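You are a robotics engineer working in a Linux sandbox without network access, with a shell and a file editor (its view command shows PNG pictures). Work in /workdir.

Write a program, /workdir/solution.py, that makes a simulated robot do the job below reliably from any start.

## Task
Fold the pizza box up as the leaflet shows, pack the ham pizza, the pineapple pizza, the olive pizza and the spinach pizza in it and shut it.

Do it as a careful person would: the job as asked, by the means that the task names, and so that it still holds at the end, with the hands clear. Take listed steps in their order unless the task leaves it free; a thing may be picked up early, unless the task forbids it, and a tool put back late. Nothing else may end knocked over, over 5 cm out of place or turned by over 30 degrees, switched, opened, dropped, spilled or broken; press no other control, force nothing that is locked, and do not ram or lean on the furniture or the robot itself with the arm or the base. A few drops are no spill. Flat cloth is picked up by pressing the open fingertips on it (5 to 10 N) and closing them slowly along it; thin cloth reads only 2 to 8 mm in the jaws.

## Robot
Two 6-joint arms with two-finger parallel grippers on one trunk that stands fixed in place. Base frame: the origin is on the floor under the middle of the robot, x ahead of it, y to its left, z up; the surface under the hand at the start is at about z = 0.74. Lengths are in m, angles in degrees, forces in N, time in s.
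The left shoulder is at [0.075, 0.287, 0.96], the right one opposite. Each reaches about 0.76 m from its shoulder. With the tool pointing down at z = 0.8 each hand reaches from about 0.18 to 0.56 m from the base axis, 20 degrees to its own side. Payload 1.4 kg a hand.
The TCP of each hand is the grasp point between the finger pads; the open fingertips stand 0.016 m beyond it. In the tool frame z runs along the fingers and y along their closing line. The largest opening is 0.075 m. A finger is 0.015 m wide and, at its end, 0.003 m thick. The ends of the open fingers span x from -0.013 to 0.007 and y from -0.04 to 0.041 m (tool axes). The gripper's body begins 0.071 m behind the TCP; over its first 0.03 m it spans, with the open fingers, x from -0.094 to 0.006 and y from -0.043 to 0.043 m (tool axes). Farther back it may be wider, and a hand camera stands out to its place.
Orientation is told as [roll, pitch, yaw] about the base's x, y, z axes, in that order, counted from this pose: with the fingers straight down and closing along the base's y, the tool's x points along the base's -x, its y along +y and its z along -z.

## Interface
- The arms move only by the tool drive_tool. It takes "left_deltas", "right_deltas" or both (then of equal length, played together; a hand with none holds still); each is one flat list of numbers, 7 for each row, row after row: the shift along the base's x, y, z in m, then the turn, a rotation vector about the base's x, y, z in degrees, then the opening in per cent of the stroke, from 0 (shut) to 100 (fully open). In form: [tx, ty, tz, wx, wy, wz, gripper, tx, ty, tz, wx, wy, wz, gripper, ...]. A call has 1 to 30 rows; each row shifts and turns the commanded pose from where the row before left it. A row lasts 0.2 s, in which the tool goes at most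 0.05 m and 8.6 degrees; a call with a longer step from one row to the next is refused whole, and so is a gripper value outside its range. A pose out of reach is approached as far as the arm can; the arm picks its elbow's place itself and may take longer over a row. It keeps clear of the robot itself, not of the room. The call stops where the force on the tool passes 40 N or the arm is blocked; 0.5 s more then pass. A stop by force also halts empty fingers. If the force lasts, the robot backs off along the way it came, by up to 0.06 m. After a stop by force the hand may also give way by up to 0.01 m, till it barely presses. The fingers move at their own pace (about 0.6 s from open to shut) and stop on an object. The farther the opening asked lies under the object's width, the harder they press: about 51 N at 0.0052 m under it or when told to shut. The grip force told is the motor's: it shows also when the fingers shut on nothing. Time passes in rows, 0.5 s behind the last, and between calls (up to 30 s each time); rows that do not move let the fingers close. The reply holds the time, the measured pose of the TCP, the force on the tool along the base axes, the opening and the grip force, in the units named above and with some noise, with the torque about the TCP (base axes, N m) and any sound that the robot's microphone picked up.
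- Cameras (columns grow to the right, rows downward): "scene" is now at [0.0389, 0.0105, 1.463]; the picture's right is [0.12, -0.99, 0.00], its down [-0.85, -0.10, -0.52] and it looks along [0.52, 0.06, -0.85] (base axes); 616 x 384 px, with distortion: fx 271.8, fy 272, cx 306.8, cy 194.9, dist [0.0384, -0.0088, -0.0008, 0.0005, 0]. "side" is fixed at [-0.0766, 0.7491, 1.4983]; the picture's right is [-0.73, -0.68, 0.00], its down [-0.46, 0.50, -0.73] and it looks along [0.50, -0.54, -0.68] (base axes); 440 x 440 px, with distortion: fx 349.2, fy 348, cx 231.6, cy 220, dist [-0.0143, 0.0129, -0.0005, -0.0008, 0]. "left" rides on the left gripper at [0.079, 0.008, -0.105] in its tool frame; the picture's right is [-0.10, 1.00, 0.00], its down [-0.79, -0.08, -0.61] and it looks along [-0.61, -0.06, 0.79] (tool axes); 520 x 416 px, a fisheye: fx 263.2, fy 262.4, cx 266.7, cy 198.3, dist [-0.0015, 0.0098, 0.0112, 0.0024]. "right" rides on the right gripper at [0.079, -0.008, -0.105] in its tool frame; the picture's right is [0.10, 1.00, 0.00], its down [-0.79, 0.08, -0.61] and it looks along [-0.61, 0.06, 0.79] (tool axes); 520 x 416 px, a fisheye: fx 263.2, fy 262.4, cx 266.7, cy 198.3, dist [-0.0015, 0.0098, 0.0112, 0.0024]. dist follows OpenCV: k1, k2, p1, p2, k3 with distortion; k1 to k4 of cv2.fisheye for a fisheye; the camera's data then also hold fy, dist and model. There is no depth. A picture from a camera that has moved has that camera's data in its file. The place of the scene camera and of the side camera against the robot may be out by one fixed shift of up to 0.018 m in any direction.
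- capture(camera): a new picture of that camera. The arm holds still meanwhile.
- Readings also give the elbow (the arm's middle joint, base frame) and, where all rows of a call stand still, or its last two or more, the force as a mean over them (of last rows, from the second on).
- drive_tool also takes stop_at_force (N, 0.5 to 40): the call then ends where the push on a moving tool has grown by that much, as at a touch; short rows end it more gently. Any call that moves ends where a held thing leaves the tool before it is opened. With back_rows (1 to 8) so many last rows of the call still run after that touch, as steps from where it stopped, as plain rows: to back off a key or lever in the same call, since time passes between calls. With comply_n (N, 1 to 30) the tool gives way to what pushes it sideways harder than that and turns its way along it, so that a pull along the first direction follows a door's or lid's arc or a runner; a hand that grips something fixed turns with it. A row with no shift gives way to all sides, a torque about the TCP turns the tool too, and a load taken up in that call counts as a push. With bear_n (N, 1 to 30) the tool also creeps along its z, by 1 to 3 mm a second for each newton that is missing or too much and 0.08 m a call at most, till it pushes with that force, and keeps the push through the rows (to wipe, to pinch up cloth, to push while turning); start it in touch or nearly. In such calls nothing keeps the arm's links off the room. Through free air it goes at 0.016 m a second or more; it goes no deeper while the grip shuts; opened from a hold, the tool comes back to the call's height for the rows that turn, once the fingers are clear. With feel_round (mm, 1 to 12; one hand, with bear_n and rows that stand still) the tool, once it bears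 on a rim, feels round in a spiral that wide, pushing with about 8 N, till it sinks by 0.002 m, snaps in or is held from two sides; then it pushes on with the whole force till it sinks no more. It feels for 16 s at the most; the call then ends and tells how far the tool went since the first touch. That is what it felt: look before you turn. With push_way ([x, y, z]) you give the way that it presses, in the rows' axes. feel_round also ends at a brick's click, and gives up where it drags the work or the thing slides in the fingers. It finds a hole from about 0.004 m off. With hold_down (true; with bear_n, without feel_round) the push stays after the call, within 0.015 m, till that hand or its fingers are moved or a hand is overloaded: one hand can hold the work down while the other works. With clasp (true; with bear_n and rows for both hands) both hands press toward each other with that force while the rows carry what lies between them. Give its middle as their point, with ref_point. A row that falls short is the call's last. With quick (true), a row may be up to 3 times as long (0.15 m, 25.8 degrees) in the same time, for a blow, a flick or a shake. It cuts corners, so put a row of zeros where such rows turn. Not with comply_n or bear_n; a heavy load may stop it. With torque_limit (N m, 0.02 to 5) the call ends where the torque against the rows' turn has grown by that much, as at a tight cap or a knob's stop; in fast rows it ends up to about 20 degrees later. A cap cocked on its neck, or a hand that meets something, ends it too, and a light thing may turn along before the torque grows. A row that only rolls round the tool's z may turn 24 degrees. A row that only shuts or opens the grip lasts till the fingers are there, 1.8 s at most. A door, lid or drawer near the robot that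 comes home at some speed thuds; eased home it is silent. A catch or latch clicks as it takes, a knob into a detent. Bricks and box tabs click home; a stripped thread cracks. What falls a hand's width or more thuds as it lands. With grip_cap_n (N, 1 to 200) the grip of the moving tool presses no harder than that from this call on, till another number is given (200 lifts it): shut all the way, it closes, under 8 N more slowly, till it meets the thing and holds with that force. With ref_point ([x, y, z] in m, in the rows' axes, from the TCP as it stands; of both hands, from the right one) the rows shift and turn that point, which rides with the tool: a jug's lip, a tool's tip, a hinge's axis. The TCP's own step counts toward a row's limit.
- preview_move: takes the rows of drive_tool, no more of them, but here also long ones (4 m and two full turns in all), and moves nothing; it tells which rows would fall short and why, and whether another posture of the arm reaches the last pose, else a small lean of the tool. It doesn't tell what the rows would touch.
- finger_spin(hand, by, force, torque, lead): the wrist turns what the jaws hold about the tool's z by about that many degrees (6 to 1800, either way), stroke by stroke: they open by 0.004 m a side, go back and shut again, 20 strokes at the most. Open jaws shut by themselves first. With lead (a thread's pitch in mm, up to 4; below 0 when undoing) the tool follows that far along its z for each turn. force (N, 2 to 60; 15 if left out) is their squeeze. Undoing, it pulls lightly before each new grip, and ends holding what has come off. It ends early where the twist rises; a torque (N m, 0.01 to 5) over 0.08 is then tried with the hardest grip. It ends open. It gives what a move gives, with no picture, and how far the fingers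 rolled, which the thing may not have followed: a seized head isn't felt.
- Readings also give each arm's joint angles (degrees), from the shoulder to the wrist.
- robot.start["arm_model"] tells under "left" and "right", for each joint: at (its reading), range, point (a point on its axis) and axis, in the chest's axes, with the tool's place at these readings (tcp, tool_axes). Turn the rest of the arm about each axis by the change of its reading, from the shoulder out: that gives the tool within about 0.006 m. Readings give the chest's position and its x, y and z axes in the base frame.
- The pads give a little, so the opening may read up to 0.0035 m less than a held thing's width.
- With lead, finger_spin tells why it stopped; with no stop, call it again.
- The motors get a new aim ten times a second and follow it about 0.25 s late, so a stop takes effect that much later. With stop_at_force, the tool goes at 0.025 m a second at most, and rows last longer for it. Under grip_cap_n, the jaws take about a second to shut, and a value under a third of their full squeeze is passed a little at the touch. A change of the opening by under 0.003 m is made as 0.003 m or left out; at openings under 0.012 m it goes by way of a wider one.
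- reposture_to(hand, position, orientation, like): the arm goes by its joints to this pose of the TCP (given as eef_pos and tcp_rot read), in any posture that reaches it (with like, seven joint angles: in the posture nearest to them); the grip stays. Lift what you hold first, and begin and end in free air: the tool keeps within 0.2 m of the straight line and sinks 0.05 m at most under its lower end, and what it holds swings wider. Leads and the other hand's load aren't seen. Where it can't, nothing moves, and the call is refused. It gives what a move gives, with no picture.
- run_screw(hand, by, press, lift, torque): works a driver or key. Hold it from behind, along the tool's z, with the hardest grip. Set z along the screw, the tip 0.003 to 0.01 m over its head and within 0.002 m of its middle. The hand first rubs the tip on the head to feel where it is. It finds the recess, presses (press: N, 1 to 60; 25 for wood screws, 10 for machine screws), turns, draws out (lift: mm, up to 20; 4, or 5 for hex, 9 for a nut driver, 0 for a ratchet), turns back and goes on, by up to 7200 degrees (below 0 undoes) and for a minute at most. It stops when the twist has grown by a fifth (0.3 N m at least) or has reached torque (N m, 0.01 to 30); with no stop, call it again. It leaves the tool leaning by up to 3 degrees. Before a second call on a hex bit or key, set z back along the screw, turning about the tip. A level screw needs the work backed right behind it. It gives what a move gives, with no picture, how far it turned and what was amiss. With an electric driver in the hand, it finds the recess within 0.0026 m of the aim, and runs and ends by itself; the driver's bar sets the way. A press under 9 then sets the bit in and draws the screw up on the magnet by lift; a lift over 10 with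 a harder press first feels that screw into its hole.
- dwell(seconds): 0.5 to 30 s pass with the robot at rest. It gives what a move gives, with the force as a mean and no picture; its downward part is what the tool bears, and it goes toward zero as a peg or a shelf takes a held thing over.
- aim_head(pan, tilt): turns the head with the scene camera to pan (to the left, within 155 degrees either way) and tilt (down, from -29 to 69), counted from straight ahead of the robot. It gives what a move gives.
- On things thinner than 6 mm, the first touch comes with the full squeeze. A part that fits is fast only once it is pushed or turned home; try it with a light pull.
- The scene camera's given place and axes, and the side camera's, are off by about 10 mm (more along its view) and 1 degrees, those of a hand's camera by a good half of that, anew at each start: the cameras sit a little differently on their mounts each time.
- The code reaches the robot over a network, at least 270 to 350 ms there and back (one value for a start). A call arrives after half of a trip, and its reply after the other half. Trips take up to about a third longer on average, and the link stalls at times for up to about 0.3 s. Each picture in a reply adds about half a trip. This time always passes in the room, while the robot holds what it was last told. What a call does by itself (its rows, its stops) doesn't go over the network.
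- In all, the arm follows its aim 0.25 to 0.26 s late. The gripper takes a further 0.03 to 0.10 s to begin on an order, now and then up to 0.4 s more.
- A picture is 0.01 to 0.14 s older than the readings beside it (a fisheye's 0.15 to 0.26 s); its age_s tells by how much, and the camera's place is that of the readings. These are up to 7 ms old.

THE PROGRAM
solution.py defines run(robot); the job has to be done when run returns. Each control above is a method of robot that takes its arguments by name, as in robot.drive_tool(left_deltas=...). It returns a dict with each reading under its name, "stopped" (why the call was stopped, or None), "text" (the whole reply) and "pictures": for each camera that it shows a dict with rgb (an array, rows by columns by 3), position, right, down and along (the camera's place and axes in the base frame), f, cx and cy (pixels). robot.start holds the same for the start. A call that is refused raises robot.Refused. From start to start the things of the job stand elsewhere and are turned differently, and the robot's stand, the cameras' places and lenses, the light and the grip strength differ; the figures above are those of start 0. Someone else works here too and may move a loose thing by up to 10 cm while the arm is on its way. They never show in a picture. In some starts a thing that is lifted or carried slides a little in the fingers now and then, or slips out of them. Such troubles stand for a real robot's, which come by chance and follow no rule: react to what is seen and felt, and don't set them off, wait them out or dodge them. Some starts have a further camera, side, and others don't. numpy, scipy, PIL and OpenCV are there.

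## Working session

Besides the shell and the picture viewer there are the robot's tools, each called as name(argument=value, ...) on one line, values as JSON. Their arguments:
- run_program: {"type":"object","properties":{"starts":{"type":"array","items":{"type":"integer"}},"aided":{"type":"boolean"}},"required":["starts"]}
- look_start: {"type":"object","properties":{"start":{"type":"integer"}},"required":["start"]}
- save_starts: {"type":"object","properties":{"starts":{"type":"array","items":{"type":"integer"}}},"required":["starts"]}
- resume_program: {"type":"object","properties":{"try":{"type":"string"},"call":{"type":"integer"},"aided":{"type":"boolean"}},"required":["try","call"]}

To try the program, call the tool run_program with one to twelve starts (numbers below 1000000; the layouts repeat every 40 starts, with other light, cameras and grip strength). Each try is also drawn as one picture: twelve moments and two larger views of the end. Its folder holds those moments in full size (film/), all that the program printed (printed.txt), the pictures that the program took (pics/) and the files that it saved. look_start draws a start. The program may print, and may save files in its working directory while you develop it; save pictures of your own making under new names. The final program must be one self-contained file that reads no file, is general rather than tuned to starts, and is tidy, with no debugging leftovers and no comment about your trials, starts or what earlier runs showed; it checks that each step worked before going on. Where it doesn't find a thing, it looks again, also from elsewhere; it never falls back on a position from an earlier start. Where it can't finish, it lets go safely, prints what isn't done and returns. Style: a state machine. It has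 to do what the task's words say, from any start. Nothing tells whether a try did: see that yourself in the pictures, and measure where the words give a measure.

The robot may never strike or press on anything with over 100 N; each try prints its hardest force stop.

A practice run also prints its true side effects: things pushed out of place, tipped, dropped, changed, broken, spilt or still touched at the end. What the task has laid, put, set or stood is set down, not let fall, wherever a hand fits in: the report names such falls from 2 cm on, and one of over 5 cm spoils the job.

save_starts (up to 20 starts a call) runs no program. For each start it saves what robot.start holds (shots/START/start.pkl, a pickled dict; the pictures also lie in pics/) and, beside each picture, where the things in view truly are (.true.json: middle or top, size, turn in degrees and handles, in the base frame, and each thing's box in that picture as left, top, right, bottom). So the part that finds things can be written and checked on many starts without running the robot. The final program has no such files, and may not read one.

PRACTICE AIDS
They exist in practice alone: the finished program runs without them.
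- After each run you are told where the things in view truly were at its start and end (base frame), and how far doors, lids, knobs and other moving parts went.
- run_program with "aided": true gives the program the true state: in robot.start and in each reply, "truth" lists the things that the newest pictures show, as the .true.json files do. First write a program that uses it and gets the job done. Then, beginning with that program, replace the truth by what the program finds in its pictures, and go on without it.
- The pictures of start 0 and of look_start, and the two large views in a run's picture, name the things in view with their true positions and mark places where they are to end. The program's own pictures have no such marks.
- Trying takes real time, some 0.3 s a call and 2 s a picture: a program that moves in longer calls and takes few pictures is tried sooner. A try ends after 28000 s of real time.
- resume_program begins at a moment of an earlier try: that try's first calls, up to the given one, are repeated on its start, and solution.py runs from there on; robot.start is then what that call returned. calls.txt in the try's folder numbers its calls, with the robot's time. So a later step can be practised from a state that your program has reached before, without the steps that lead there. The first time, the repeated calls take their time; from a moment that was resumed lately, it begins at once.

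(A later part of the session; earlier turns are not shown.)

run_program(starts=[0,1,2,3,4,5,6,7,8,9,10,11], aided=true)

```text
start 0: the program crashed; ended at 0 s after 0 calls; force stops 0; side effects: none; picture: runs/075_start0/film.png
truly, at the start (base frame, m): pizza box middle [0.373, 0.142, 0.741], turned -92.0 degrees; ham pizza middle [0.41, -0.065, 0.759], turned 70.0 degrees; pizza box inside top [0.374, 0.142, 0.743], turned -92.0 degrees; pineapple pizza middle [0.379, -0.15, 0.759], turned 140.0 degrees; olive pizza middle [0.494, -0.096, 0.759], turned -150.0 degrees; spinach pizza middle [0.463, -0.181, 0.759], turned -80.0 degrees; small beech board middle [0.437, -0.123, 0.745], turned 70.0 degrees; pizza box right front ear middle [0.254, 0.028, 0.741], turned to -0.0 degrees (shut 90.0, open 0.0); pizza box front wall middle [0.26, 0.146, 0.741], turned to -0.0 degrees (shut 90.0, open 0.0); pizza box wall top middle [0.232, 0.147, 0.741], turned to -0.0 degrees (shut 90.0, open 0.0); pizza box inner wall middle [0.205, 0.148, 0.741], turned to 0.0 degrees (shut 90.0, open 0.0); pizza box right side middle [0.369, 0.024, 0.741], turned to 0.0 degrees (shut 90.0, open 0.0); pizza box left front ear middle [0.262, 0.264, 0.741], turned to -0.0 degrees (shut 90.0, open 0.0); pizza box left side middle [0.376, 0.261, 0.741], turned to 0.0 degrees (shut 90.0, open 0.0); napkin middle [0.536, -0.398, 0.759], its own corners [[0.519, -0.476, 0.741], [0.457, -0.378, 0.741], [0.627, -0.301, 0.741], [0.66, -0.479, 0.741]], 32% lying open; pizza box right back ear middle [0.482, 0.021, 0.741], turned to 0.0 degrees (shut 90.0, open 0.0)
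truly, at the end (base frame, m): pizza box middle [0.373, 0.142, 0.741], turned -92.0 degrees; ham pizza middle [0.41, -0.065, 0.759], turned 70.0 degrees; pizza box inside top [0.374, 0.142, 0.743], turned -92.0 degrees; pineapple pizza middle [0.379, -0.15, 0.759], turned 140.0 degrees; olive pizza middle [0.494, -0.096, 0.759], turned -150.0 degrees; spinach pizza middle [0.463, -0.181, 0.759], turned -80.0 degrees; small beech board middle [0.437, -0.123, 0.745], turned 70.0 degrees; pizza box right front ear middle [0.254, 0.028, 0.741], turned to -0.0 degrees (shut 90.0, open 0.0); pizza box front wall middle [0.26, 0.146, 0.741], turned to -0.0 degrees (shut 90.0, open 0.0); pizza box wall top middle [0.232, 0.147, 0.741], turned to -0.0 degrees (shut 90.0, open 0.0); pizza box inner wall middle [0.205, 0.148, 0.741], turned to 0.0 degrees (shut 90.0, open 0.0); pizza box right side middle [0.369, 0.024, 0.741], turned to 0.0 degrees (shut 90.0, open 0.0); pizza box left front ear middle [0.262, 0.264, 0.741], turned to -0.0 degrees (shut 90.0, open 0.0); pizza box left side middle [0.376, 0.261, 0.741], turned to 0.0 degrees (shut 90.0, open 0.0); napkin middle [0.536, -0.398, 0.759], its own corners [[0.519, -0.476, 0.741], [0.457, -0.378, 0.741], [0.627, -0.301, 0.741], [0.66, -0.479, 0.741]], 32% lying open; pizza box right back ear middle [0.482, 0.021, 0.741], turned to 0.0 degrees (shut 90.0, open 0.0)
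truly, parts that move: pizza box right front ear turns from 90 (shut) to 0 (open) degrees: -0 at the start, -0 to -0 on the way, -0 at the end; pizza box front wall turns from 90 (shut) to 0 (open) degrees: -0 at the start, -0 to -0 on the way, -0 at the end; pizza box wall top turns from 90 (shut) to 0 (open) degrees: -0 at the start, -0 to -0 on the way, -0 at the end; pizza box inner wall turns from 90 (shut) to 0 (open) degrees: 0 at the start, 0 to 0 on the way, 0 at the end; pizza box right side turns from 90 (shut) to 0 (open) degrees: 0 at the start, 0 to 0 on the way, 0 at the end; pizza box left front ear turns from 90 (shut) to 0 (open) degrees: -0 at the start, -0 to -0 on the way, -0 at the end; pizza box left side turns from 90 (shut) to 0 (open) degrees: 0 at the start, 0 to 0 on the way, 0 at the end; pizza box right back ear turns from 90 (shut) to 0 (open) degrees: 0 at the start, 0 to 0 on the way, 0 at the end
                                      ~~~~~~~^^^^^^^^^^^^^
  File "solution.py", line 1790, in log
    def log(s, *a): print(s.robot.n, *a, file=s.f, flush=True)
                    ~~~~~^^^^^^^^^^^^^^^^^^^^^^^^^^^^^^^^^^^^^
  File "solution.py", line 1858, in <lambda>
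    job = Dev(robot); globals()['print'] = lambda *a, **k: job.log('PRINT', *a)
                                                           ~~~~~~~^^^^^^^^^^^^^
  File "solution.py", line 1790, in log
    def log(s, *a): print(s.robot.n, *a, file=s.f, flush=True)
                    ~~~~~^^^^^^^^^^^^^^^^^^^^^^^^^^^^^^^^^^^^^
  File "solution.py", line 1858, in <lambda>
    job = Dev(robot); globals()['print'] = lambda *a, **k: job.log('PRINT', *a)
                                                           ~~~~~~~^^^^^^^^^^^^^
  File "solution.py", line 1790, in log
    def log(s, *a): print(s.robot.n, *a, file=s.f, flush=True)
                    ~~~~~^^^^^^^^^^^^^^^^^^^^^^^^^^^^^^^^^^^^^
  File "solution.py", line 1858, in <lambda>
    job = Dev(robot); globals()['print'] = lambda *a, **k: job.log('PRINT', *a)
                                                           ~~~~~~~^^^^^^^^^^^^^
  File "solution.py", line 1790, in log
    def log(s, *a): print(s.robot.n, *a, file=s.f, flush=True)
                    ~~~~~^^^^^^^^^^^^^^^^^^^^^^^^^^^^^^^^^^^^^
  File "solution.py", line 1858, in <lambda>
    job = Dev(robot); globals()['print'] = lambda *a, **k: job.log('PRINT', *a)
                                                           ~~~~~~~^^^^^^^^^^^^^
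  File "solution.py", line 1790, in log
    def log(s, *a): print(s.robot.n, *a, file=s.f, flush=True)
                    ~~~~~^^^^^^^^^^^^^^^^^^^^^^^^^^^^^^^^^^^^^
  File "solution.py", line 1858, in <lambda>
    job = Dev(robot); globals()['print'] = lambda *a, **k: job.log('PRINT', *a)
                                                           ~~~~~~~^^^^^^^^^^^^^
  File "solution.py", line 1790, in log
    def log(s, *a): print(s.robot.n, *a, file=s.f, flush=True)
                    ~~~~~^^^^^^^^^^^^^^^^^^^^^^^^^^^^^^^^^^^^^
  File "solution.py", line 1858, in <lambda>
    job = Dev(robot); globals()['print'] = lambda *a, **k: job.log('PRINT', *a)
                                                           ~~~~~~~^^^^^^^^^^^^^
  File "solution.py", line 1790, in log
    def log(s, *a): print(s.robot.n, *a, file=s.f, flush=True)
                    ~~~~~^^^^^^^^^^^^^^^^^^^^^^^^^^^^^^^^^^^^^
RecursionError: maximum recursion depth exceeded

start 1: the program crashed; ended at 0 s after 0 calls; force stops 0; side effects: none; picture: runs/075_start1/film.png
truly, at the start (base frame, m): pizza box middle [0.412, 0.193, 0.741], turned -102.0 degrees; ham pizza middle [0.419, -0.061, 0.759], turned 96.0 degrees; pizza box inside top [0.414, 0.193, 0.743], turned -102.0 degrees; pineapple pizza middle [0.429, -0.151, 0.759], turned 166.0 degrees; olive pizza middle [0.509, -0.051, 0.759], turned -124.0 degrees; spinach pizza middle [0.519, -0.141, 0.759], turned -54.0 degrees; small beech board middle [0.469, -0.101, 0.745], turned 96.0 degrees; pizza box front wall middle [0.301, 0.217, 0.741], turned to -0.0 degrees (shut 90.0, open 0.0); pizza box wall top middle [0.274, 0.223, 0.741], turned to -0.0 degrees (shut 90.0, open 0.0); pizza box right front ear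 middle [0.275, 0.102, 0.741], turned to -0.0 degrees (shut 90.0, open 0.0); pizza box inner wall middle [0.248, 0.229, 0.741], turned to 0.0 degrees (shut 90.0, open 0.0); pizza box right side middle [0.387, 0.078, 0.741], turned to 0.0 degrees (shut 90.0, open 0.0); pizza box left front ear middle [0.325, 0.333, 0.741], turned to -0.0 degrees (shut 90.0, open 0.0); pizza box right back ear middle [0.497, 0.054, 0.741], turned to 0.0 degrees (shut 90.0, open 0.0); pizza box left side middle [0.437, 0.309, 0.741], turned to 0.0 degrees (shut 90.0, open 0.0); pizza box back wall middle [0.523, 0.17, 0.741], turned to -0.0 degrees (shut 90.0, open 0.0)
truly, at the end (base frame, m): pizza box middle [0.412, 0.193, 0.741], turned -102.0 degrees; ham pizza middle [0.419, -0.061, 0.759], turned 96.0 degrees; pizza box inside top [0.414, 0.193, 0.743], turned -102.0 degrees; pineapple pizza middle [0.429, -0.151, 0.759], turned 166.0 degrees; olive pizza middle [0.509, -0.051, 0.759], turned -124.0 degrees; spinach pizza middle [0.519, -0.141, 0.759], turned -54.0 degrees; small beech board middle [0.469, -0.101, 0.745], turned 96.0 degrees; pizza box front wall middle [0.301, 0.217, 0.741], turned to -0.0 degrees (shut 90.0, open 0.0); pizza box wall top middle [0.274, 0.223, 0.741], turned to -0.0 degrees (shut 90.0, open 0.0); pizza box right front ear middle [0.275, 0.102, 0.741], turned to -0.0 degrees (shut 90.0, open 0.0); pizza box inner wall middle [0.248, 0.229, 0.741], turned to 0.0 degrees (shut 90.0, open 0.0); pizza box right side middle [0.387, 0.078, 0.741], turned to 0.0 degrees (shut 90.0, open 0.0); pizza box left front ear middle [0.325, 0.333, 0.741], turned to -0.0 degrees (shut 90.0, open 0.0); pizza box right back ear middle [0.497, 0.054, 0.741], turned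 to 0.0 degrees (shut 90.0, open 0.0); pizza box left side middle [0.437, 0.309, 0.741], turned to 0.0 degrees (shut 90.0, open 0.0); pizza box back wall middle [0.523, 0.17, 0.741], turned to -0.0 degrees (shut 90.0, open 0.0)
truly, parts that move: pizza box front wall turns from 90 (shut) to 0 (open) degrees: -0 at the start, -0 to -0 on the way, -0 at the end; pizza box wall top turns from 90 (shut) to 0 (open) degrees: -0 at the start, -0 to -0 on the way, -0 at the end; pizza box right front ear turns from 90 (shut) to 0 (open) degrees: -0 at the start, -0 to -0 on the way, -0 at the end; pizza box inner wall turns from 90 (shut) to 0 (open) degrees: 0 at the start, 0 to 0 on the way, 0 at the end; pizza box right side turns from 90 (shut) to 0 (open) degrees: 0 at the start, 0 to 0 on the way, 0 at the end; pizza box left front ear turns from 90 (shut) to 0 (open) degrees: -0 at the start, -0 to -0 on the way, -0 at the end; pizza box right back ear turns from 90 (shut) to 0 (open) degrees: 0 at the start, 0 to 0 on the way, 0 at the end; pizza box left side turns from 90 (shut) to 0 (open) degrees: 0 at the start, 0 to 0 on the way, 0 at the end
                                      ~~~~~~~^^^^^^^^^^^^^
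  File "solution.py", line 1790, in log
    def log(s, *a): print(s.robot.n, *a, file=s.f, flush=True)
                    ~~~~~^^^^^^^^^^^^^^^^^^^^^^^^^^^^^^^^^^^^^
  File "solution.py", line 1858, in <lambda>
    job = Dev(robot); globals()['print'] = lambda *a, **k: job.log('PRINT', *a)
                                                           ~~~~~~~^^^^^^^^^^^^^
  File "solution.py", line 1790, in log
    def log(s, *a): print(s.robot.n, *a, file=s.f, flush=True)
                    ~~~~~^^^^^^^^^^^^^^^^^^^^^^^^^^^^^^^^^^^^^
  File "solution.py", line 1858, in <lambda>
    job = Dev(robot); globals()['print'] = lambda *a, **k: job.log('PRINT', *a)
                                                           ~~~~~~~^^^^^^^^^^^^^
  File "solution.py", line 1790, in log
    def log(s, *a): print(s.robot.n, *a, file=s.f, flush=True)
                    ~~~~~^^^^^^^^^^^^^^^^^^^^^^^^^^^^^^^^^^^^^
  File "solution.py", line 1858, in <lambda>
    job = Dev(robot); globals()['print'] = lambda *a, **k: job.log('PRINT', *a)
                                                           ~~~~~~~^^^^^^^^^^^^^
  File "solution.py", line 1790, in log
    def log(s, *a): print(s.robot.n, *a, file=s.f, flush=True)
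                    ~~~~~^^^^^^^^^^^^^^^^^^^^^^^^^^^^^^^^^^^^^
  File "solution.py", line 1858, in <lambda>
    job = Dev(robot); globals()['print'] = lambda *a, **k: job.log('PRINT', *a)
                                                           ~~~~~~~^^^^^^^^^^^^^
  File "solution.py", line 1790, in log
    def log(s, *a): print(s.robot.n, *a, file=s.f, flush=True)
                    ~~~~~^^^^^^^^^^^^^^^^^^^^^^^^^^^^^^^^^^^^^
  File "solution.py", line 1858, in <lambda>
    job = Dev(robot); globals()['print'] = lambda *a, **k: job.log('PRINT', *a)
                                                           ~~~~~~~^^^^^^^^^^^^^
  File "solution.py", line 1790, in log
    def log(s, *a): print(s.robot.n, *a, file=s.f, flush=True)
                    ~~~~~^^^^^^^^^^^^^^^^^^^^^^^^^^^^^^^^^^^^^
  File "solution.py", line 1858, in <lambda>
    job = Dev(robot); globals()['print'] = lambda *a, **k: job.log('PRINT', *a)
                                                           ~~~~~~~^^^^^^^^^^^^^
  File "solution.py", line 1790, in log
    def log(s, *a): print(s.robot.n, *a, file=s.f, flush=True)
                    ~~~~~^^^^^^^^^^^^^^^^^^^^^^^^^^^^^^^^^^^^^
RecursionError: maximum recursion depth exceeded

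start 2: the program crashed; ended at 0 s after 0 calls; force stops 0; side effects: none; picture: runs/075_start2/film.png
truly, at the start (base frame, m): pizza box middle [0.351, 0.068, 0.741], turned -86.0 degrees; ham pizza middle [0.399, -0.24, 0.759], turned -173.0 degrees; pizza box inside top [0.353, 0.068, 0.743], turned -86.0 degrees; pineapple pizza middle [0.489, -0.229, 0.759], turned -103.0 degrees; olive pizza middle [0.389, -0.15, 0.759], turned -33.0 degrees; spinach pizza middle [0.478, -0.139, 0.759], turned 37.0 degrees; small beech board middle [0.439, -0.189, 0.745], turned -173.0 degrees; pizza box front wall middle [0.238, 0.061, 0.741], turned to -0.0 degrees (shut 90.0, open 0.0); pizza box wall top middle [0.211, 0.059, 0.741], turned to -0.0 degrees (shut 90.0, open 0.0); pizza box inner wall middle [0.184, 0.057, 0.741], turned to 0.0 degrees (shut 90.0, open 0.0); pizza box left front ear middle [0.229, 0.178, 0.741], turned to -0.0 degrees (shut 90.0, open 0.0); pizza box right side middle [0.359, -0.05, 0.741], turned to 0.0 degrees (shut 90.0, open 0.0); pizza box left side middle [0.344, 0.186, 0.741], turned to 0.0 degrees (shut 90.0, open 0.0); pizza box right front ear middle [0.244, -0.057, 0.741], turned to -0.0 degrees (shut 90.0, open 0.0); pizza box right back ear middle [0.472, -0.043, 0.741], turned to 0.0 degrees (shut 90.0, open 0.0); pizza box back wall middle [0.465, 0.075, 0.741], turned to -0.0 degrees (shut 90.0, open 0.0)
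truly, at the end (base frame, m): pizza box middle [0.351, 0.068, 0.741], turned -86.0 degrees; ham pizza middle [0.399, -0.24, 0.759], turned -173.0 degrees; pizza box inside top [0.353, 0.068, 0.743], turned -86.0 degrees; pineapple pizza middle [0.489, -0.229, 0.759], turned -103.0 degrees; olive pizza middle [0.389, -0.15, 0.759], turned -33.0 degrees; spinach pizza middle [0.478, -0.139, 0.759], turned 37.0 degrees; small beech board middle [0.439, -0.189, 0.745], turned -173.0 degrees; pizza box front wall middle [0.238, 0.061, 0.741], turned to -0.0 degrees (shut 90.0, open 0.0); pizza box wall top middle [0.211, 0.059, 0.741], turned to -0.0 degrees (shut 90.0, open 0.0); pizza box inner wall middle [0.184, 0.057, 0.741], turned to 0.0 degrees (shut 90.0, open 0.0); pizza box left front ear middle [0.229, 0.178, 0.741], turned to -0.0 degrees (shut 90.0, open 0.0); pizza box right side middle [0.359, -0.05, 0.741], turned to 0.0 degrees (shut 90.0, open 0.0); pizza box left side middle [0.344, 0.186, 0.741], turned to 0.0 degrees (shut 90.0, open 0.0); pizza box right front ear middle [0.244, -0.057, 0.741], turned to -0.0 degrees (shut 90.0, open 0.0); pizza box right back ear middle [0.472, -0.043, 0.741], turned to 0.0 degrees (shut 90.0, open 0.0); pizza box back wall middle [0.465, 0.075, 0.741], turned to -0.0 degrees (shut 90.0, open 0.0)
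truly, parts that move: pizza box front wall turns from 90 (shut) to 0 (open) degrees: -0 at the start, -0 to -0 on the way, -0 at the end; pizza box wall top turns from 90 (shut) to 0 (open) degrees: -0 at the start, -0 to -0 on the way, -0 at the end; pizza box inner wall turns from 90 (shut) to 0 (open) degrees: 0 at the start, 0 to 0 on the way, 0 at the end; pizza box left front ear turns from 90 (shut) to 0 (open) degrees: -0 at the start, -0 to -0 on the way, -0 at the end; pizza box right side turns from 90 (shut) to 0 (open) degrees: 0 at the start, 0 to 0 on the way, 0 at the end; pizza box left side turns from 90 (shut) to 0 (open) degrees: 0 at the start, 0 to 0 on the way, 0 at the end; pizza box right front ear turns from 90 (shut) to 0 (open) degrees: -0 at the start, -0 to -0 on the way, -0 at the end; pizza box right back ear turns from 90 (shut) to 0 (open) degrees: 0 at the start, 0 to 0 on the way, 0 at the end
                                      ~~~~~~~^^^^^^^^^^^^^
  File "solution.py", line 1790, in log
    def log(s, *a): print(s.robot.n, *a, file=s.f, flush=True)
                    ~~~~~^^^^^^^^^^^^^^^^^^^^^^^^^^^^^^^^^^^^^
  File "solution.py", line 1858, in <lambda>
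    job = Dev(robot); globals()['print'] = lambda *a, **k: job.log('PRINT', *a)
                                                           ~~~~~~~^^^^^^^^^^^^^
  File "solution.py", line 1790, in log
    def log(s, *a): print(s.robot.n, *a, file=s.f, flush=True)
                    ~~~~~^^^^^^^^^^^^^^^^^^^^^^^^^^^^^^^^^^^^^
  File "solution.py", line 1858, in <lambda>
    job = Dev(robot); globals()['print'] = lambda *a, **k: job.log('PRINT', *a)
                                                           ~~~~~~~^^^^^^^^^^^^^
  File "solution.py", line 1790, in log
    def log(s, *a): print(s.robot.n, *a, file=s.f, flush=True)
                    ~~~~~^^^^^^^^^^^^^^^^^^^^^^^^^^^^^^^^^^^^^
  File "solution.py", line 1858, in <lambda>
    job = Dev(robot); globals()['print'] = lambda *a, **k: job.log('PRINT', *a)
                                                           ~~~~~~~^^^^^^^^^^^^^
  File "solution.py", line 1790, in log
    def log(s, *a): print(s.robot.n, *a, file=s.f, flush=True)
                    ~~~~~^^^^^^^^^^^^^^^^^^^^^^^^^^^^^^^^^^^^^
  File "solution.py", line 1858, in <lambda>
    job = Dev(robot); globals()['print'] = lambda *a, **k: job.log('PRINT', *a)
                                                           ~~~~~~~^^^^^^^^^^^^^
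  File "solution.py", line 1790, in log
    def log(s, *a): print(s.robot.n, *a, file=s.f, flush=True)
                    ~~~~~^^^^^^^^^^^^^^^^^^^^^^^^^^^^^^^^^^^^^
  File "solution.py", line 1858, in <lambda>
    job = Dev(robot); globals()['print'] = lambda *a, **k: job.log('PRINT', *a)
                                                           ~~~~~~~^^^^^^^^^^^^^
  File "solution.py", line 1790, in log
    def log(s, *a): print(s.robot.n, *a, file=s.f, flush=True)
                    ~~~~~^^^^^^^^^^^^^^^^^^^^^^^^^^^^^^^^^^^^^
  File "solution.py", line 1858, in <lambda>
    job = Dev(robot); globals()['print'] = lambda *a, **k: job.log('PRINT', *a)
                                                           ~~~~~~~^^^^^^^^^^^^^
  File "solution.py", line 1790, in log
    def log(s, *a): print(s.robot.n, *a, file=s.f, flush=True)
                    ~~~~~^^^^^^^^^^^^^^^^^^^^^^^^^^^^^^^^^^^^^
RecursionError: maximum recursion depth exceeded

start 3: the program crashed; ended at 0 s after 0 calls; force stops 0; side effects: none; picture: runs/075_start3/film.png
truly, at the start (base frame, m): pizza box middle [0.411, 0.162, 0.741], turned -98.0 degrees; ham pizza middle [0.484, -0.11, 0.759], turned 92.0 degrees; pizza box inside top [0.412, 0.162, 0.743], turned -98.0 degrees; pineapple pizza middle [0.488, -0.2, 0.759], turned 162.0 degrees; olive pizza middle [0.574, -0.106, 0.759], turned -128.0 degrees; spinach pizza middle [0.578, -0.196, 0.759], turned -58.0 degrees; pizza box front wall middle [0.298, 0.179, 0.741], turned to -0.0 degrees (shut 90.0, open 0.0); pizza box wall top middle [0.271, 0.182, 0.741], turned to -0.0 degrees (shut 90.0, open 0.0); pizza box right front ear middle [0.28, 0.062, 0.741], turned to -0.0 degrees (shut 90.0, open 0.0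); pizza box inner wall middle [0.245, 0.186, 0.741], turned to -0.0 degrees (shut 90.0, open 0.0); pizza box right side middle [0.394, 0.045, 0.741], turned to 0.0 degrees (shut 90.0, open 0.0); pizza box left front ear middle [0.313, 0.296, 0.741], turned to -0.0 degrees (shut 90.0, open 0.0); pizza box left side middle [0.427, 0.279, 0.741], turned to 0.0 degrees (shut 90.0, open 0.0); pizza box back wall middle [0.523, 0.146, 0.741], turned to -0.0 degrees (shut 90.0, open 0.0); pizza box right back ear middle [0.505, 0.03, 0.741], turned to 0.0 degrees (shut 90.0, open 0.0); pizza box left back ear middle [0.539, 0.263, 0.741], turned to 0.0 degrees (shut 90.0, open 0.0)
truly, at the end (base frame, m): pizza box middle [0.411, 0.162, 0.741], turned -98.0 degrees; ham pizza middle [0.484, -0.11, 0.759], turned 92.0 degrees; pizza box inside top [0.412, 0.162, 0.743], turned -98.0 degrees; pineapple pizza middle [0.488, -0.2, 0.759], turned 162.0 degrees; olive pizza middle [0.574, -0.106, 0.759], turned -128.0 degrees; spinach pizza middle [0.578, -0.196, 0.759], turned -58.0 degrees; pizza box front wall middle [0.298, 0.179, 0.741], turned to -0.0 degrees (shut 90.0, open 0.0); pizza box wall top middle [0.271, 0.182, 0.741], turned to -0.0 degrees (shut 90.0, open 0.0); pizza box right front ear middle [0.28, 0.062, 0.741], turned to -0.0 degrees (shut 90.0, open 0.0); pizza box inner wall middle [0.245, 0.186, 0.741], turned to -0.0 degrees (shut 90.0, open 0.0); pizza box right side middle [0.394, 0.045, 0.741], turned to 0.0 degrees (shut 90.0, open 0.0); pizza box left front ear middle [0.313, 0.296, 0.741], turned to -0.0 degrees (shut 90.0, open 0.0); pizza box left side middle [0.427, 0.279, 0.741], turned to 0.0 degrees (shut 90.0, open 0.0); pizza box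 back wall middle [0.523, 0.146, 0.741], turned to -0.0 degrees (shut 90.0, open 0.0); pizza box right back ear middle [0.505, 0.03, 0.741], turned to 0.0 degrees (shut 90.0, open 0.0); pizza box left back ear middle [0.539, 0.263, 0.741], turned to 0.0 degrees (shut 90.0, open 0.0)
truly, parts that move: pizza box front wall turns from 90 (shut) to 0 (open) degrees: -0 at the start, -0 to -0 on the way, -0 at the end; pizza box wall top turns from 90 (shut) to 0 (open) degrees: -0 at the start, -0 to -0 on the way, -0 at the end; pizza box right front ear turns from 90 (shut) to 0 (open) degrees: -0 at the start, -0 to -0 on the way, -0 at the end; pizza box inner wall turns from 90 (shut) to 0 (open) degrees: -0 at the start, -0 to -0 on the way, -0 at the end; pizza box right side turns from 90 (shut) to 0 (open) degrees: 0 at the start, 0 to 0 on the way, 0 at the end; pizza box left front ear turns from 90 (shut) to 0 (open) degrees: -0 at the start, -0 to -0 on the way, -0 at the end; pizza box left side turns from 90 (shut) to 0 (open) degrees: 0 at the start, 0 to 0 on the way, 0 at the end; pizza box back wall turns from 90 (shut) to 0 (open) degrees: -0 at the start, -0 to -0 on the way, -0 at the end
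                                      ~~~~~~~^^^^^^^^^^^^^
  File "solution.py", line 1790, in log
    def log(s, *a): print(s.robot.n, *a, file=s.f, flush=True)
                    ~~~~~^^^^^^^^^^^^^^^^^^^^^^^^^^^^^^^^^^^^^
  File "solution.py", line 1858, in <lambda>
    job = Dev(robot); globals()['print'] = lambda *a, **k: job.log('PRINT', *a)
                                                           ~~~~~~~^^^^^^^^^^^^^
  File "solution.py", line 1790, in log
    def log(s, *a): print(s.robot.n, *a, file=s.f, flush=True)
                    ~~~~~^^^^^^^^^^^^^^^^^^^^^^^^^^^^^^^^^^^^^
  File "solution.py", line 1858, in <lambda>
    job = Dev(robot); globals()['print'] = lambda *a, **k: job.log('PRINT', *a)
                                                           ~~~~~~~^^^^^^^^^^^^^
  File "solution.py", line 1790, in log
    def log(s, *a): print(s.robot.n, *a, file=s.f, flush=True)
                    ~~~~~^^^^^^^^^^^^^^^^^^^^^^^^^^^^^^^^^^^^^
  File "solution.py", line 1858, in <lambda>
    job = Dev(robot); globals()['print'] = lambda *a, **k: job.log('PRINT', *a)
                                                           ~~~~~~~^^^^^^^^^^^^^
  File "solution.py", line 1790, in log
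    def log(s, *a): print(s.robot.n, *a, file=s.f, flush=True)
                    ~~~~~^^^^^^^^^^^^^^^^^^^^^^^^^^^^^^^^^^^^^
  File "solution.py", line 1858, in <lambda>
    job = Dev(robot); globals()['print'] = lambda *a, **k: job.log('PRINT', *a)
                                                           ~~~~~~~^^^^^^^^^^^^^
  File "solution.py", line 1790, in log
    def log(s, *a): print(s.robot.n, *a, file=s.f, flush=True)
                    ~~~~~^^^^^^^^^^^^^^^^^^^^^^^^^^^^^^^^^^^^^
  File "solution.py", line 1858, in <lambda>
    job = Dev(robot); globals()['print'] = lambda *a, **k: job.log('PRINT', *a)
                                                           ~~~~~~~^^^^^^^^^^^^^
  File "solution.py", line 1790, in log
    def log(s, *a): print(s.robot.n, *a, file=s.f, flush=True)
                    ~~~~~^^^^^^^^^^^^^^^^^^^^^^^^^^^^^^^^^^^^^
  File "solution.py", line 1858, in <lambda>
    job = Dev(robot); globals()['print'] = lambda *a, **k: job.log('PRINT', *a)
                                                           ~~~~~~~^^^^^^^^^^^^^
  File "solution.py", line 1790, in log
    def log(s, *a): print(s.robot.n, *a, file=s.f, flush=True)
                    ~~~~~^^^^^^^^^^^^^^^^^^^^^^^^^^^^^^^^^^^^^
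RecursionError: maximum recursion depth exceeded

start 4: the program crashed; ended at 0 s after 0 calls; force stops 0; side effects: none; picture: runs/075_start4/film.png
truly, at the start (base frame, m): pizza box middle [0.371, 0.069, 0.741], turned -98.0 degrees; ham pizza middle [0.463, -0.282, 0.759], turned -96.0 degrees; pizza box inside top [0.373, 0.069, 0.743], turned -98.0 degrees; pineapple pizza middle [0.472, -0.192, 0.759], turned -26.0 degrees; olive pizza middle [0.374, -0.273, 0.759], turned 44.0 degrees; spinach pizza middle [0.382, -0.184, 0.759], turned 114.0 degrees; pizza box front wall middle [0.259, 0.086, 0.741], turned to -0.0 degrees (shut 90.0, open 0.0); small beech board middle [0.423, -0.233, 0.745], turned -96.0 degrees; pizza box wall top middle [0.232, 0.09, 0.741], turned to -0.0 degrees (shut 90.0, open 0.0); pizza box inner wall middle [0.205, 0.094, 0.741], turned to -0.0 degrees (shut 90.0, open 0.0); pizza box left side middle [0.389, 0.186, 0.741], turned to 0.0 degrees (shut 90.0, open 0.0); pizza box left front ear middle [0.275, 0.203, 0.741], turned to -0.0 degrees (shut 90.0, open 0.0); pizza box right side middle [0.354, -0.047, 0.741], turned to 0.0 degrees (shut 90.0, open 0.0); pizza box right front ear middle [0.24, -0.03, 0.741], turned to -0.0 degrees (shut 90.0, open 0.0); pizza box back wall middle [0.483, 0.053, 0.741], turned to -0.0 degrees (shut 90.0, open 0.0); pizza box left back ear middle [0.5, 0.169, 0.741], turned to 0.0 degrees (shut 90.0, open 0.0)
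truly, at the end (base frame, m): pizza box middle [0.371, 0.069, 0.741], turned -98.0 degrees; ham pizza middle [0.463, -0.282, 0.759], turned -96.0 degrees; pizza box inside top [0.373, 0.069, 0.743], turned -98.0 degrees; pineapple pizza middle [0.472, -0.192, 0.759], turned -26.0 degrees; olive pizza middle [0.374, -0.273, 0.759], turned 44.0 degrees; spinach pizza middle [0.382, -0.184, 0.759], turned 114.0 degrees; pizza box front wall middle [0.259, 0.086, 0.741], turned to -0.0 degrees (shut 90.0, open 0.0); small beech board middle [0.423, -0.233, 0.745], turned -96.0 degrees; pizza box wall top middle [0.232, 0.09, 0.741], turned to -0.0 degrees (shut 90.0, open 0.0); pizza box inner wall middle [0.205, 0.094, 0.741], turned to -0.0 degrees (shut 90.0, open 0.0); pizza box left side middle [0.389, 0.186, 0.741], turned to 0.0 degrees (shut 90.0, open 0.0); pizza box left front ear middle [0.275, 0.203, 0.741], turned to -0.0 degrees (shut 90.0, open 0.0); pizza box right side middle [0.354, -0.047, 0.741], turned to 0.0 degrees (shut 90.0, open 0.0); pizza box right front ear middle [0.24, -0.03, 0.741], turned to -0.0 degrees (shut 90.0, open 0.0); pizza box back wall middle [0.483, 0.053, 0.741], turned to -0.0 degrees (shut 90.0, open 0.0); pizza box left back ear middle [0.5, 0.169, 0.741], turned to 0.0 degrees (shut 90.0, open 0.0)
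truly, parts that move: pizza box front wall turns from 90 (shut) to 0 (open) degrees: -0 at the start, -0 to -0 on the way, -0 at the end; pizza box wall top turns from 90 (shut) to 0 (open) degrees: -0 at the start, -0 to -0 on the way, -0 at the end; pizza box inner wall turns from 90 (shut) to 0 (open) degrees: -0 at the start, -0 to -0 on the way, -0 at the end; pizza box left side turns from 90 (shut) to 0 (open) degrees: 0 at the start, 0 to 0 on the way, 0 at the end; pizza box left front ear turns from 90 (shut) to 0 (open) degrees: -0 at the start, -0 to -0 on the way, -0 at the end; pizza box right side turns from 90 (shut) to 0 (open) degrees: 0 at the start, 0 to 0 on the way, 0 at the end; pizza box right front ear turns from 90 (shut) to 0 (open) degrees: -0 at the start, -0 to -0 on the way, -0 at the end; pizza box back wall turns from 90 (shut) to 0 (open) degrees: -0 at the start, -0 to -0 on the way, -0 at the end
                                      ~~~~~~~^^^^^^^^^^^^^
  File "solution.py", line 1790, in log
    def log(s, *a): print(s.robot.n, *a, file=s.f, flush=True)
                    ~~~~~^^^^^^^^^^^^^^^^^^^^^^^^^^^^^^^^^^^^^
  File "solution.py", line 1858, in <lambda>
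    job = Dev(robot); globals()['print'] = lambda *a, **k: job.log('PRINT', *a)
                                                           ~~~~~~~^^^^^^^^^^^^^
  File "solution.py", line 1790, in log
    def log(s, *a): print(s.robot.n, *a, file=s.f, flush=True)
                    ~~~~~^^^^^^^^^^^^^^^^^^^^^^^^^^^^^^^^^^^^^
  File "solution.py", line 1858, in <lambda>
    job = Dev(robot); globals()['print'] = lambda *a, **k: job.log('PRINT', *a)
                                                           ~~~~~~~^^^^^^^^^^^^^
  File "solution.py", line 1790, in log
    def log(s, *a): print(s.robot.n, *a, file=s.f, flush=True)
                    ~~~~~^^^^^^^^^^^^^^^^^^^^^^^^^^^^^^^^^^^^^
  File "solution.py", line 1858, in <lambda>
    job = Dev(robot); globals()['print'] = lambda *a, **k: job.log('PRINT', *a)
                                                           ~~~~~~~^^^^^^^^^^^^^
  File "solution.py", line 1790, in log
    def log(s, *a): print(s.robot.n, *a, file=s.f, flush=True)
                    ~~~~~^^^^^^^^^^^^^^^^^^^^^^^^^^^^^^^^^^^^^
  File "solution.py", line 1858, in <lambda>
    job = Dev(robot); globals()['print'] = lambda *a, **k: job.log('PRINT', *a)
                                                           ~~~~~~~^^^^^^^^^^^^^
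  File "solution.py", line 1790, in log
    def log(s, *a): print(s.robot.n, *a, file=s.f, flush=True)
                    ~~~~~^^^^^^^^^^^^^^^^^^^^^^^^^^^^^^^^^^^^^
  File "solution.py", line 1858, in <lambda>
    job = Dev(robot); globals()['print'] = lambda *a, **k: job.log('PRINT', *a)
                                                           ~~~~~~~^^^^^^^^^^^^^
  File "solution.py", line 1790, in log
    def log(s, *a): print(s.robot.n, *a, file=s.f, flush=True)
                    ~~~~~^^^^^^^^^^^^^^^^^^^^^^^^^^^^^^^^^^^^^
  File "solution.py", line 1858, in <lambda>
    job = Dev(robot); globals()['print'] = lambda *a, **k: job.log('PRINT', *a)
                                                           ~~~~~~~^^^^^^^^^^^^^
  File "solution.py", line 1790, in log
    def log(s, *a): print(s.robot.n, *a, file=s.f, flush=True)
                    ~~~~~^^^^^^^^^^^^^^^^^^^^^^^^^^^^^^^^^^^^^
RecursionError: maximum recursion depth exceeded

start 5: the program crashed; ended at 0 s after 0 calls; force stops 0; side effects: none; picture: runs/075_start5/film.png
truly, at the start (base frame, m): pizza box middle [0.323, 0.174, 0.741], turned -99.0 degrees; ham pizza middle [0.399, -0.183, 0.759], turned -102.0 degrees; pizza box inside top [0.325, 0.173, 0.743], turned -99.0 degrees; pineapple pizza middle [0.418, -0.095, 0.759], turned -32.0 degrees; olive pizza middle [0.311, -0.165, 0.759], turned 38.0 degrees; spinach pizza middle [0.33, -0.077, 0.759], turned 108.0 degrees; small beech board middle [0.365, -0.13, 0.745], turned -102.0 degrees; pizza box back wall middle [0.435, 0.156, 0.741], turned to -0.0 degrees (shut 90.0, open 0.0); pizza box left side middle [0.342, 0.29, 0.741], turned to 0.0 degrees (shut 90.0, open 0.0); pizza box left back ear middle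 [0.453, 0.272, 0.741], turned to 0.0 degrees (shut 90.0, open 0.0); pizza box right side middle [0.304, 0.057, 0.741], turned to 0.0 degrees (shut 90.0, open 0.0); pizza box front wall middle [0.211, 0.192, 0.741], turned to -0.0 degrees (shut 90.0, open 0.0); pizza box right back ear middle [0.416, 0.039, 0.741], turned to 0.0 degrees (shut 90.0, open 0.0); pizza box wall top middle [0.184, 0.196, 0.741], turned to -0.0 degrees (shut 90.0, open 0.0); pizza box left front ear middle [0.229, 0.309, 0.741], turned to -0.0 degrees (shut 90.0, open 0.0); pizza box right front ear middle [0.191, 0.076, 0.741], turned to -0.0 degrees (shut 90.0, open 0.0)
truly, at the end (base frame, m): pizza box middle [0.323, 0.174, 0.741], turned -99.0 degrees; ham pizza middle [0.399, -0.183, 0.759], turned -102.0 degrees; pizza box inside top [0.325, 0.173, 0.743], turned -99.0 degrees; pineapple pizza middle [0.418, -0.095, 0.759], turned -32.0 degrees; olive pizza middle [0.311, -0.165, 0.759], turned 38.0 degrees; spinach pizza middle [0.33, -0.077, 0.759], turned 108.0 degrees; small beech board middle [0.365, -0.13, 0.745], turned -102.0 degrees; pizza box back wall middle [0.435, 0.156, 0.741], turned to -0.0 degrees (shut 90.0, open 0.0); pizza box left side middle [0.342, 0.29, 0.741], turned to 0.0 degrees (shut 90.0, open 0.0); pizza box left back ear middle [0.453, 0.272, 0.741], turned to 0.0 degrees (shut 90.0, open 0.0); pizza box right side middle [0.304, 0.057, 0.741], turned to 0.0 degrees (shut 90.0, open 0.0); pizza box front wall middle [0.211, 0.192, 0.741], turned to -0.0 degrees (shut 90.0, open 0.0); pizza box right back ear middle [0.416, 0.039, 0.741], turned to 0.0 degrees (shut 90.0, open 0.0); pizza box wall top middle [0.184, 0.196, 0.741], turned to -0.0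 degrees (shut 90.0, open 0.0); pizza box left front ear middle [0.229, 0.309, 0.741], turned to -0.0 degrees (shut 90.0, open 0.0); pizza box right front ear middle [0.191, 0.076, 0.741], turned to -0.0 degrees (shut 90.0, open 0.0)
truly, parts that move: pizza box back wall turns from 90 (shut) to 0 (open) degrees: -0 at the start, -0 to -0 on the way, -0 at the end; pizza box left side turns from 90 (shut) to 0 (open) degrees: 0 at the start, 0 to 0 on the way, 0 at the end; pizza box left back ear turns from 90 (shut) to 0 (open) degrees: 0 at the start, 0 to 0 on the way, 0 at the end; pizza box right side turns from 90 (shut) to 0 (open) degrees: 0 at the start, 0 to 0 on the way, 0 at the end; pizza box front wall turns from 90 (shut) to 0 (open) degrees: -0 at the start, -0 to -0 on the way, -0 at the end; pizza box right back ear turns from 90 (shut) to 0 (open) degrees: 0 at the start, 0 to 0 on the way, 0 at the end; pizza box wall top turns from 90 (shut) to 0 (open) degrees: -0 at the start, -0 to -0 on the way, -0 at the end; pizza box left front ear turns from 90 (shut) to 0 (open) degrees: -0 at the start, -0 to -0 on the way, -0 at the end
                                      ~~~~~~~^^^^^^^^^^^^^
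  File "solution.py", line 1790, in log
    def log(s, *a): print(s.robot.n, *a, file=s.f, flush=True)
                    ~~~~~^^^^^^^^^^^^^^^^^^^^^^^^^^^^^^^^^^^^^
  File "solution.py", line 1858, in <lambda>
    job = Dev(robot); globals()['print'] = lambda *a, **k: job.log('PRINT', *a)
                                                           ~~~~~~~^^^^^^^^^^^^^
  File "solution.py", line 1790, in log
    def log(s, *a): print(s.robot.n, *a, file=s.f, flush=True)
                    ~~~~~^^^^^^^^^^^^^^^^^^^^^^^^^^^^^^^^^^^^^
  File "solution.py", line 1858, in <lambda>
    job = Dev(robot); globals()['print'] = lambda *a, **k: job.log('PRINT', *a)
                                                           ~~~~~~~^^^^^^^^^^^^^
  File "solution.py", line 1790, in log
    def log(s, *a): print(s.robot.n, *a, file=s.f, flush=True)
                    ~~~~~^^^^^^^^^^^^^^^^^^^^^^^^^^^^^^^^^^^^^
  File "solution.py", line 1858, in <lambda>
    job = Dev(robot); globals()['print'] = lambda *a, **k: job.log('PRINT', *a)
                                                           ~~~~~~~^^^^^^^^^^^^^
  File "solution.py", line 1790, in log
    def log(s, *a): print(s.robot.n, *a, file=s.f, flush=True)
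                    ~~~~~^^^^^^^^^^^^^^^^^^^^^^^^^^^^^^^^^^^^^
  File "solution.py", line 1858, in <lambda>
    job = Dev(robot); globals()['print'] = lambda *a, **k: job.log('PRINT', *a)
                                                           ~~~~~~~^^^^^^^^^^^^^
  File "solution.py", line 1790, in log
    def log(s, *a): print(s.robot.n, *a, file=s.f, flush=True)
                    ~~~~~^^^^^^^^^^^^^^^^^^^^^^^^^^^^^^^^^^^^^
  File "solution.py", line 1858, in <lambda>
    job = Dev(robot); globals()['print'] = lambda *a, **k: job.log('PRINT', *a)
                                                           ~~~~~~~^^^^^^^^^^^^^
  File "solution.py", line 1790, in log
    def log(s, *a): print(s.robot.n, *a, file=s.f, flush=True)
                    ~~~~~^^^^^^^^^^^^^^^^^^^^^^^^^^^^^^^^^^^^^
  File "solution.py", line 1858, in <lambda>
    job = Dev(robot); globals()['print'] = lambda *a, **k: job.log('PRINT', *a)
                                                           ~~~~~~~^^^^^^^^^^^^^
  File "solution.py", line 1790, in log
    def log(s, *a): print(s.robot.n, *a, file=s.f, flush=True)
                    ~~~~~^^^^^^^^^^^^^^^^^^^^^^^^^^^^^^^^^^^^^
RecursionError: maximum recursion depth exceeded

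start 6: the program crashed; ended at 0 s after 0 calls; force stops 0; side effects: none; picture: runs/075_start6/film.png
truly, at the start (base frame, m): pizza box middle [0.351, 0.187, 0.741], turned -95.0 degrees; ham pizza middle [0.447, -0.138, 0.759], turned -77.0 degrees; pizza box inside top [0.353, 0.187, 0.743], turned -95.0 degrees; pineapple pizza middle [0.426, -0.051, 0.759], turned -7.0 degrees; olive pizza middle [0.36, -0.159, 0.759], turned 63.0 degrees; spinach pizza middle [0.339, -0.071, 0.759], turned 133.0 degrees; pizza box front wall middle [0.239, 0.196, 0.741], turned to -0.0 degrees (shut 90.0, open 0.0); pizza box right side middle [0.342, 0.069, 0.741], turned to 0.0 degrees (shut 90.0, open 0.0); pizza box right front ear middle [0.227, 0.078, 0.741], turned to -0.0 degrees (shut 90.0, open 0.0); pizza box wall top middle [0.211, 0.198, 0.741], turned to -0.0 degrees (shut 90.0, open 0.0); small beech board middle [0.393, -0.105, 0.745], turned -77.0 degrees; pizza box inner wall middle [0.184, 0.2, 0.741], turned to 0.0 degrees (shut 90.0, open 0.0); pizza box back wall middle [0.464, 0.178, 0.741], turned to -0.0 degrees (shut 90.0, open 0.0); pizza box left side middle [0.361, 0.304, 0.741], turned to 0.0 degrees (shut 90.0, open 0.0); pizza box right back ear middle [0.454, 0.06, 0.741], turned to 0.0 degrees (shut 90.0, open 0.0); pizza box left front ear middle [0.246, 0.314, 0.741], turned to -0.0 degrees (shut 90.0, open 0.0)
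truly, at the end (base frame, m): pizza box middle [0.351, 0.187, 0.741], turned -95.0 degrees; ham pizza middle [0.447, -0.138, 0.759], turned -77.0 degrees; pizza box inside top [0.353, 0.187, 0.743], turned -95.0 degrees; pineapple pizza middle [0.426, -0.051, 0.759], turned -7.0 degrees; olive pizza middle [0.36, -0.159, 0.759], turned 63.0 degrees; spinach pizza middle [0.339, -0.071, 0.759], turned 133.0 degrees; pizza box front wall middle [0.239, 0.196, 0.741], turned to -0.0 degrees (shut 90.0, open 0.0); pizza box right side middle [0.342, 0.069, 0.741], turned to 0.0 degrees (shut 90.0, open 0.0); pizza box right front ear middle [0.227, 0.078, 0.741], turned to -0.0 degrees (shut 90.0, open 0.0); pizza box wall top middle [0.211, 0.198, 0.741], turned to -0.0 degrees (shut 90.0, open 0.0); small beech board middle [0.393, -0.105, 0.745], turned -77.0 degrees; pizza box inner wall middle [0.184, 0.2, 0.741], turned to 0.0 degrees (shut 90.0, open 0.0); pizza box back wall middle [0.464, 0.178, 0.741], turned to -0.0 degrees (shut 90.0, open 0.0); pizza box left side middle [0.361, 0.304, 0.741], turned to 0.0 degrees (shut 90.0, open 0.0); pizza box right back ear middle [0.454, 0.06, 0.741], turned to 0.0 degrees (shut 90.0, open 0.0); pizza box left front ear middle [0.246, 0.314, 0.741], turned to -0.0 degrees (shut 90.0, open 0.0)
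truly, parts that move: pizza box front wall turns from 90 (shut) to 0 (open) degrees: -0 at the start, -0 to -0 on the way, -0 at the end; pizza box right side turns from 90 (shut) to 0 (open) degrees: 0 at the start, 0 to 0 on the way, 0 at the end; pizza box right front ear turns from 90 (shut) to 0 (open) degrees: -0 at the start, -0 to -0 on the way, -0 at the end; pizza box wall top turns from 90 (shut) to 0 (open) degrees: -0 at the start, -0 to -0 on the way, -0 at the end; pizza box inner wall turns from 90 (shut) to 0 (open) degrees: 0 at the start, 0 to 0 on the way, 0 at the end; pizza box back wall turns from 90 (shut) to 0 (open) degrees: -0 at the start, -0 to -0 on the way, -0 at the end; pizza box left side turns from 90 (shut) to 0 (open) degrees: 0 at the start, 0 to 0 on the way, 0 at the end; pizza box right back ear turns from 90 (shut) to 0 (open) degrees: 0 at the start, 0 to 0 on the way, 0 at the end
                                      ~~~~~~~^^^^^^^^^^^^^
  File "solution.py", line 1790, in log
    def log(s, *a): print(s.robot.n, *a, file=s.f, flush=True)
                    ~~~~~^^^^^^^^^^^^^^^^^^^^^^^^^^^^^^^^^^^^^
  File "solution.py", line 1858, in <lambda>
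    job = Dev(robot); globals()['print'] = lambda *a, **k: job.log('PRINT', *a)
                                                           ~~~~~~~^^^^^^^^^^^^^
  File "solution.py", line 1790, in log
    def log(s, *a): print(s.robot.n, *a, file=s.f, flush=True)
                    ~~~~~^^^^^^^^^^^^^^^^^^^^^^^^^^^^^^^^^^^^^
  File "solution.py", line 1858, in <lambda>
    job = Dev(robot); globals()['print'] = lambda *a, **k: job.log('PRINT', *a)
                                                           ~~~~~~~^^^^^^^^^^^^^
  File "solution.py", line 1790, in log
    def log(s, *a): print(s.robot.n, *a, file=s.f, flush=True)
                    ~~~~~^^^^^^^^^^^^^^^^^^^^^^^^^^^^^^^^^^^^^
  File "solution.py", line 1858, in <lambda>
    job = Dev(robot); globals()['print'] = lambda *a, **k: job.log('PRINT', *a)
                                                           ~~~~~~~^^^^^^^^^^^^^
  File "solution.py", line 1790, in log
    def log(s, *a): print(s.robot.n, *a, file=s.f, flush=True)
                    ~~~~~^^^^^^^^^^^^^^^^^^^^^^^^^^^^^^^^^^^^^
  File "solution.py", line 1858, in <lambda>
    job = Dev(robot); globals()['print'] = lambda *a, **k: job.log('PRINT', *a)
                                                           ~~~~~~~^^^^^^^^^^^^^
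  File "solution.py", line 1790, in log
    def log(s, *a): print(s.robot.n, *a, file=s.f, flush=True)
                    ~~~~~^^^^^^^^^^^^^^^^^^^^^^^^^^^^^^^^^^^^^
  File "solution.py", line 1858, in <lambda>
    job = Dev(robot); globals()['print'] = lambda *a, **k: job.log('PRINT', *a)
                                                           ~~~~~~~^^^^^^^^^^^^^
  File "solution.py", line 1790, in log
    def log(s, *a): print(s.robot.n, *a, file=s.f, flush=True)
                    ~~~~~^^^^^^^^^^^^^^^^^^^^^^^^^^^^^^^^^^^^^
  File "solution.py", line 1858, in <lambda>
    job = Dev(robot); globals()['print'] = lambda *a, **k: job.log('PRINT', *a)
                                                           ~~~~~~~^^^^^^^^^^^^^
  File "solution.py", line 1790, in log
    def log(s, *a): print(s.robot.n, *a, file=s.f, flush=True)
                    ~~~~~^^^^^^^^^^^^^^^^^^^^^^^^^^^^^^^^^^^^^
RecursionError: maximum recursion depth exceeded

start 7: the program crashed; ended at 0 s after 0 calls; force stops 0; side effects: none; picture: runs/075_start7/film.png
truly, at the start (base frame, m): pizza box middle [0.293, 0.25, 0.741], turned -96.0 degrees; ham pizza middle [0.468, -0.015, 0.759], turned 41.0 degrees; pizza box inside top [0.295, 0.25, 0.743], turned -96.0 degrees; pineapple pizza middle [0.401, -0.075, 0.759], turned 111.0 degrees; olive pizza middle [0.528, -0.083, 0.759], turned -179.0 degrees; spinach pizza middle [0.46, -0.142, 0.759], turned -109.0 degrees; pizza box back wall middle [0.406, 0.237, 0.741], turned to -0.0 degrees (shut 90.0, open 0.0); pizza box right side middle [0.28, 0.132, 0.741], turned to 0.0 degrees (shut 90.0, open 0.0); pizza box right back ear middle [0.392, 0.12, 0.741], turned to 0.0 degrees (shut 90.0, open 0.0);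 pizza box left side middle [0.306, 0.367, 0.741], turned to 0.0 degrees (shut 90.0, open 0.0); pizza box front wall middle [0.18, 0.262, 0.741], turned to -0.0 degrees (shut 90.0, open 0.0); pizza box left back ear middle [0.418, 0.355, 0.741], turned to 0.0 degrees (shut 90.0, open 0.0); pizza box right front ear middle [0.166, 0.145, 0.741], turned to -0.0 degrees (shut 90.0, open 0.0); pizza box lid middle [0.513, 0.225, 0.741], turned to 0.0 degrees (shut 90.0, open 0.0); pizza box wall top middle [0.153, 0.265, 0.741], turned to -0.0 degrees (shut 90.0, open 0.0); pizza box right lid wing middle [0.504, 0.117, 0.741], turned to 0.0 degrees (shut 90.0, open 0.0)
truly, at the end (base frame, m): pizza box middle [0.293, 0.25, 0.741], turned -96.0 degrees; ham pizza middle [0.468, -0.015, 0.759], turned 41.0 degrees; pizza box inside top [0.295, 0.25, 0.743], turned -96.0 degrees; pineapple pizza middle [0.401, -0.075, 0.759], turned 111.0 degrees; olive pizza middle [0.528, -0.083, 0.759], turned -179.0 degrees; spinach pizza middle [0.46, -0.142, 0.759], turned -109.0 degrees; pizza box back wall middle [0.406, 0.237, 0.741], turned to -0.0 degrees (shut 90.0, open 0.0); pizza box right side middle [0.28, 0.132, 0.741], turned to 0.0 degrees (shut 90.0, open 0.0); pizza box right back ear middle [0.392, 0.12, 0.741], turned to 0.0 degrees (shut 90.0, open 0.0); pizza box left side middle [0.306, 0.367, 0.741], turned to 0.0 degrees (shut 90.0, open 0.0); pizza box front wall middle [0.18, 0.262, 0.741], turned to -0.0 degrees (shut 90.0, open 0.0); pizza box left back ear middle [0.418, 0.355, 0.741], turned to 0.0 degrees (shut 90.0, open 0.0); pizza box right front ear middle [0.166, 0.145, 0.741], turned to -0.0 degrees (shut 90.0, open 0.0); pizza box lid middle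 [0.513, 0.225, 0.741], turned to 0.0 degrees (shut 90.0, open 0.0); pizza box wall top middle [0.153, 0.265, 0.741], turned to -0.0 degrees (shut 90.0, open 0.0); pizza box right lid wing middle [0.504, 0.117, 0.741], turned to 0.0 degrees (shut 90.0, open 0.0)
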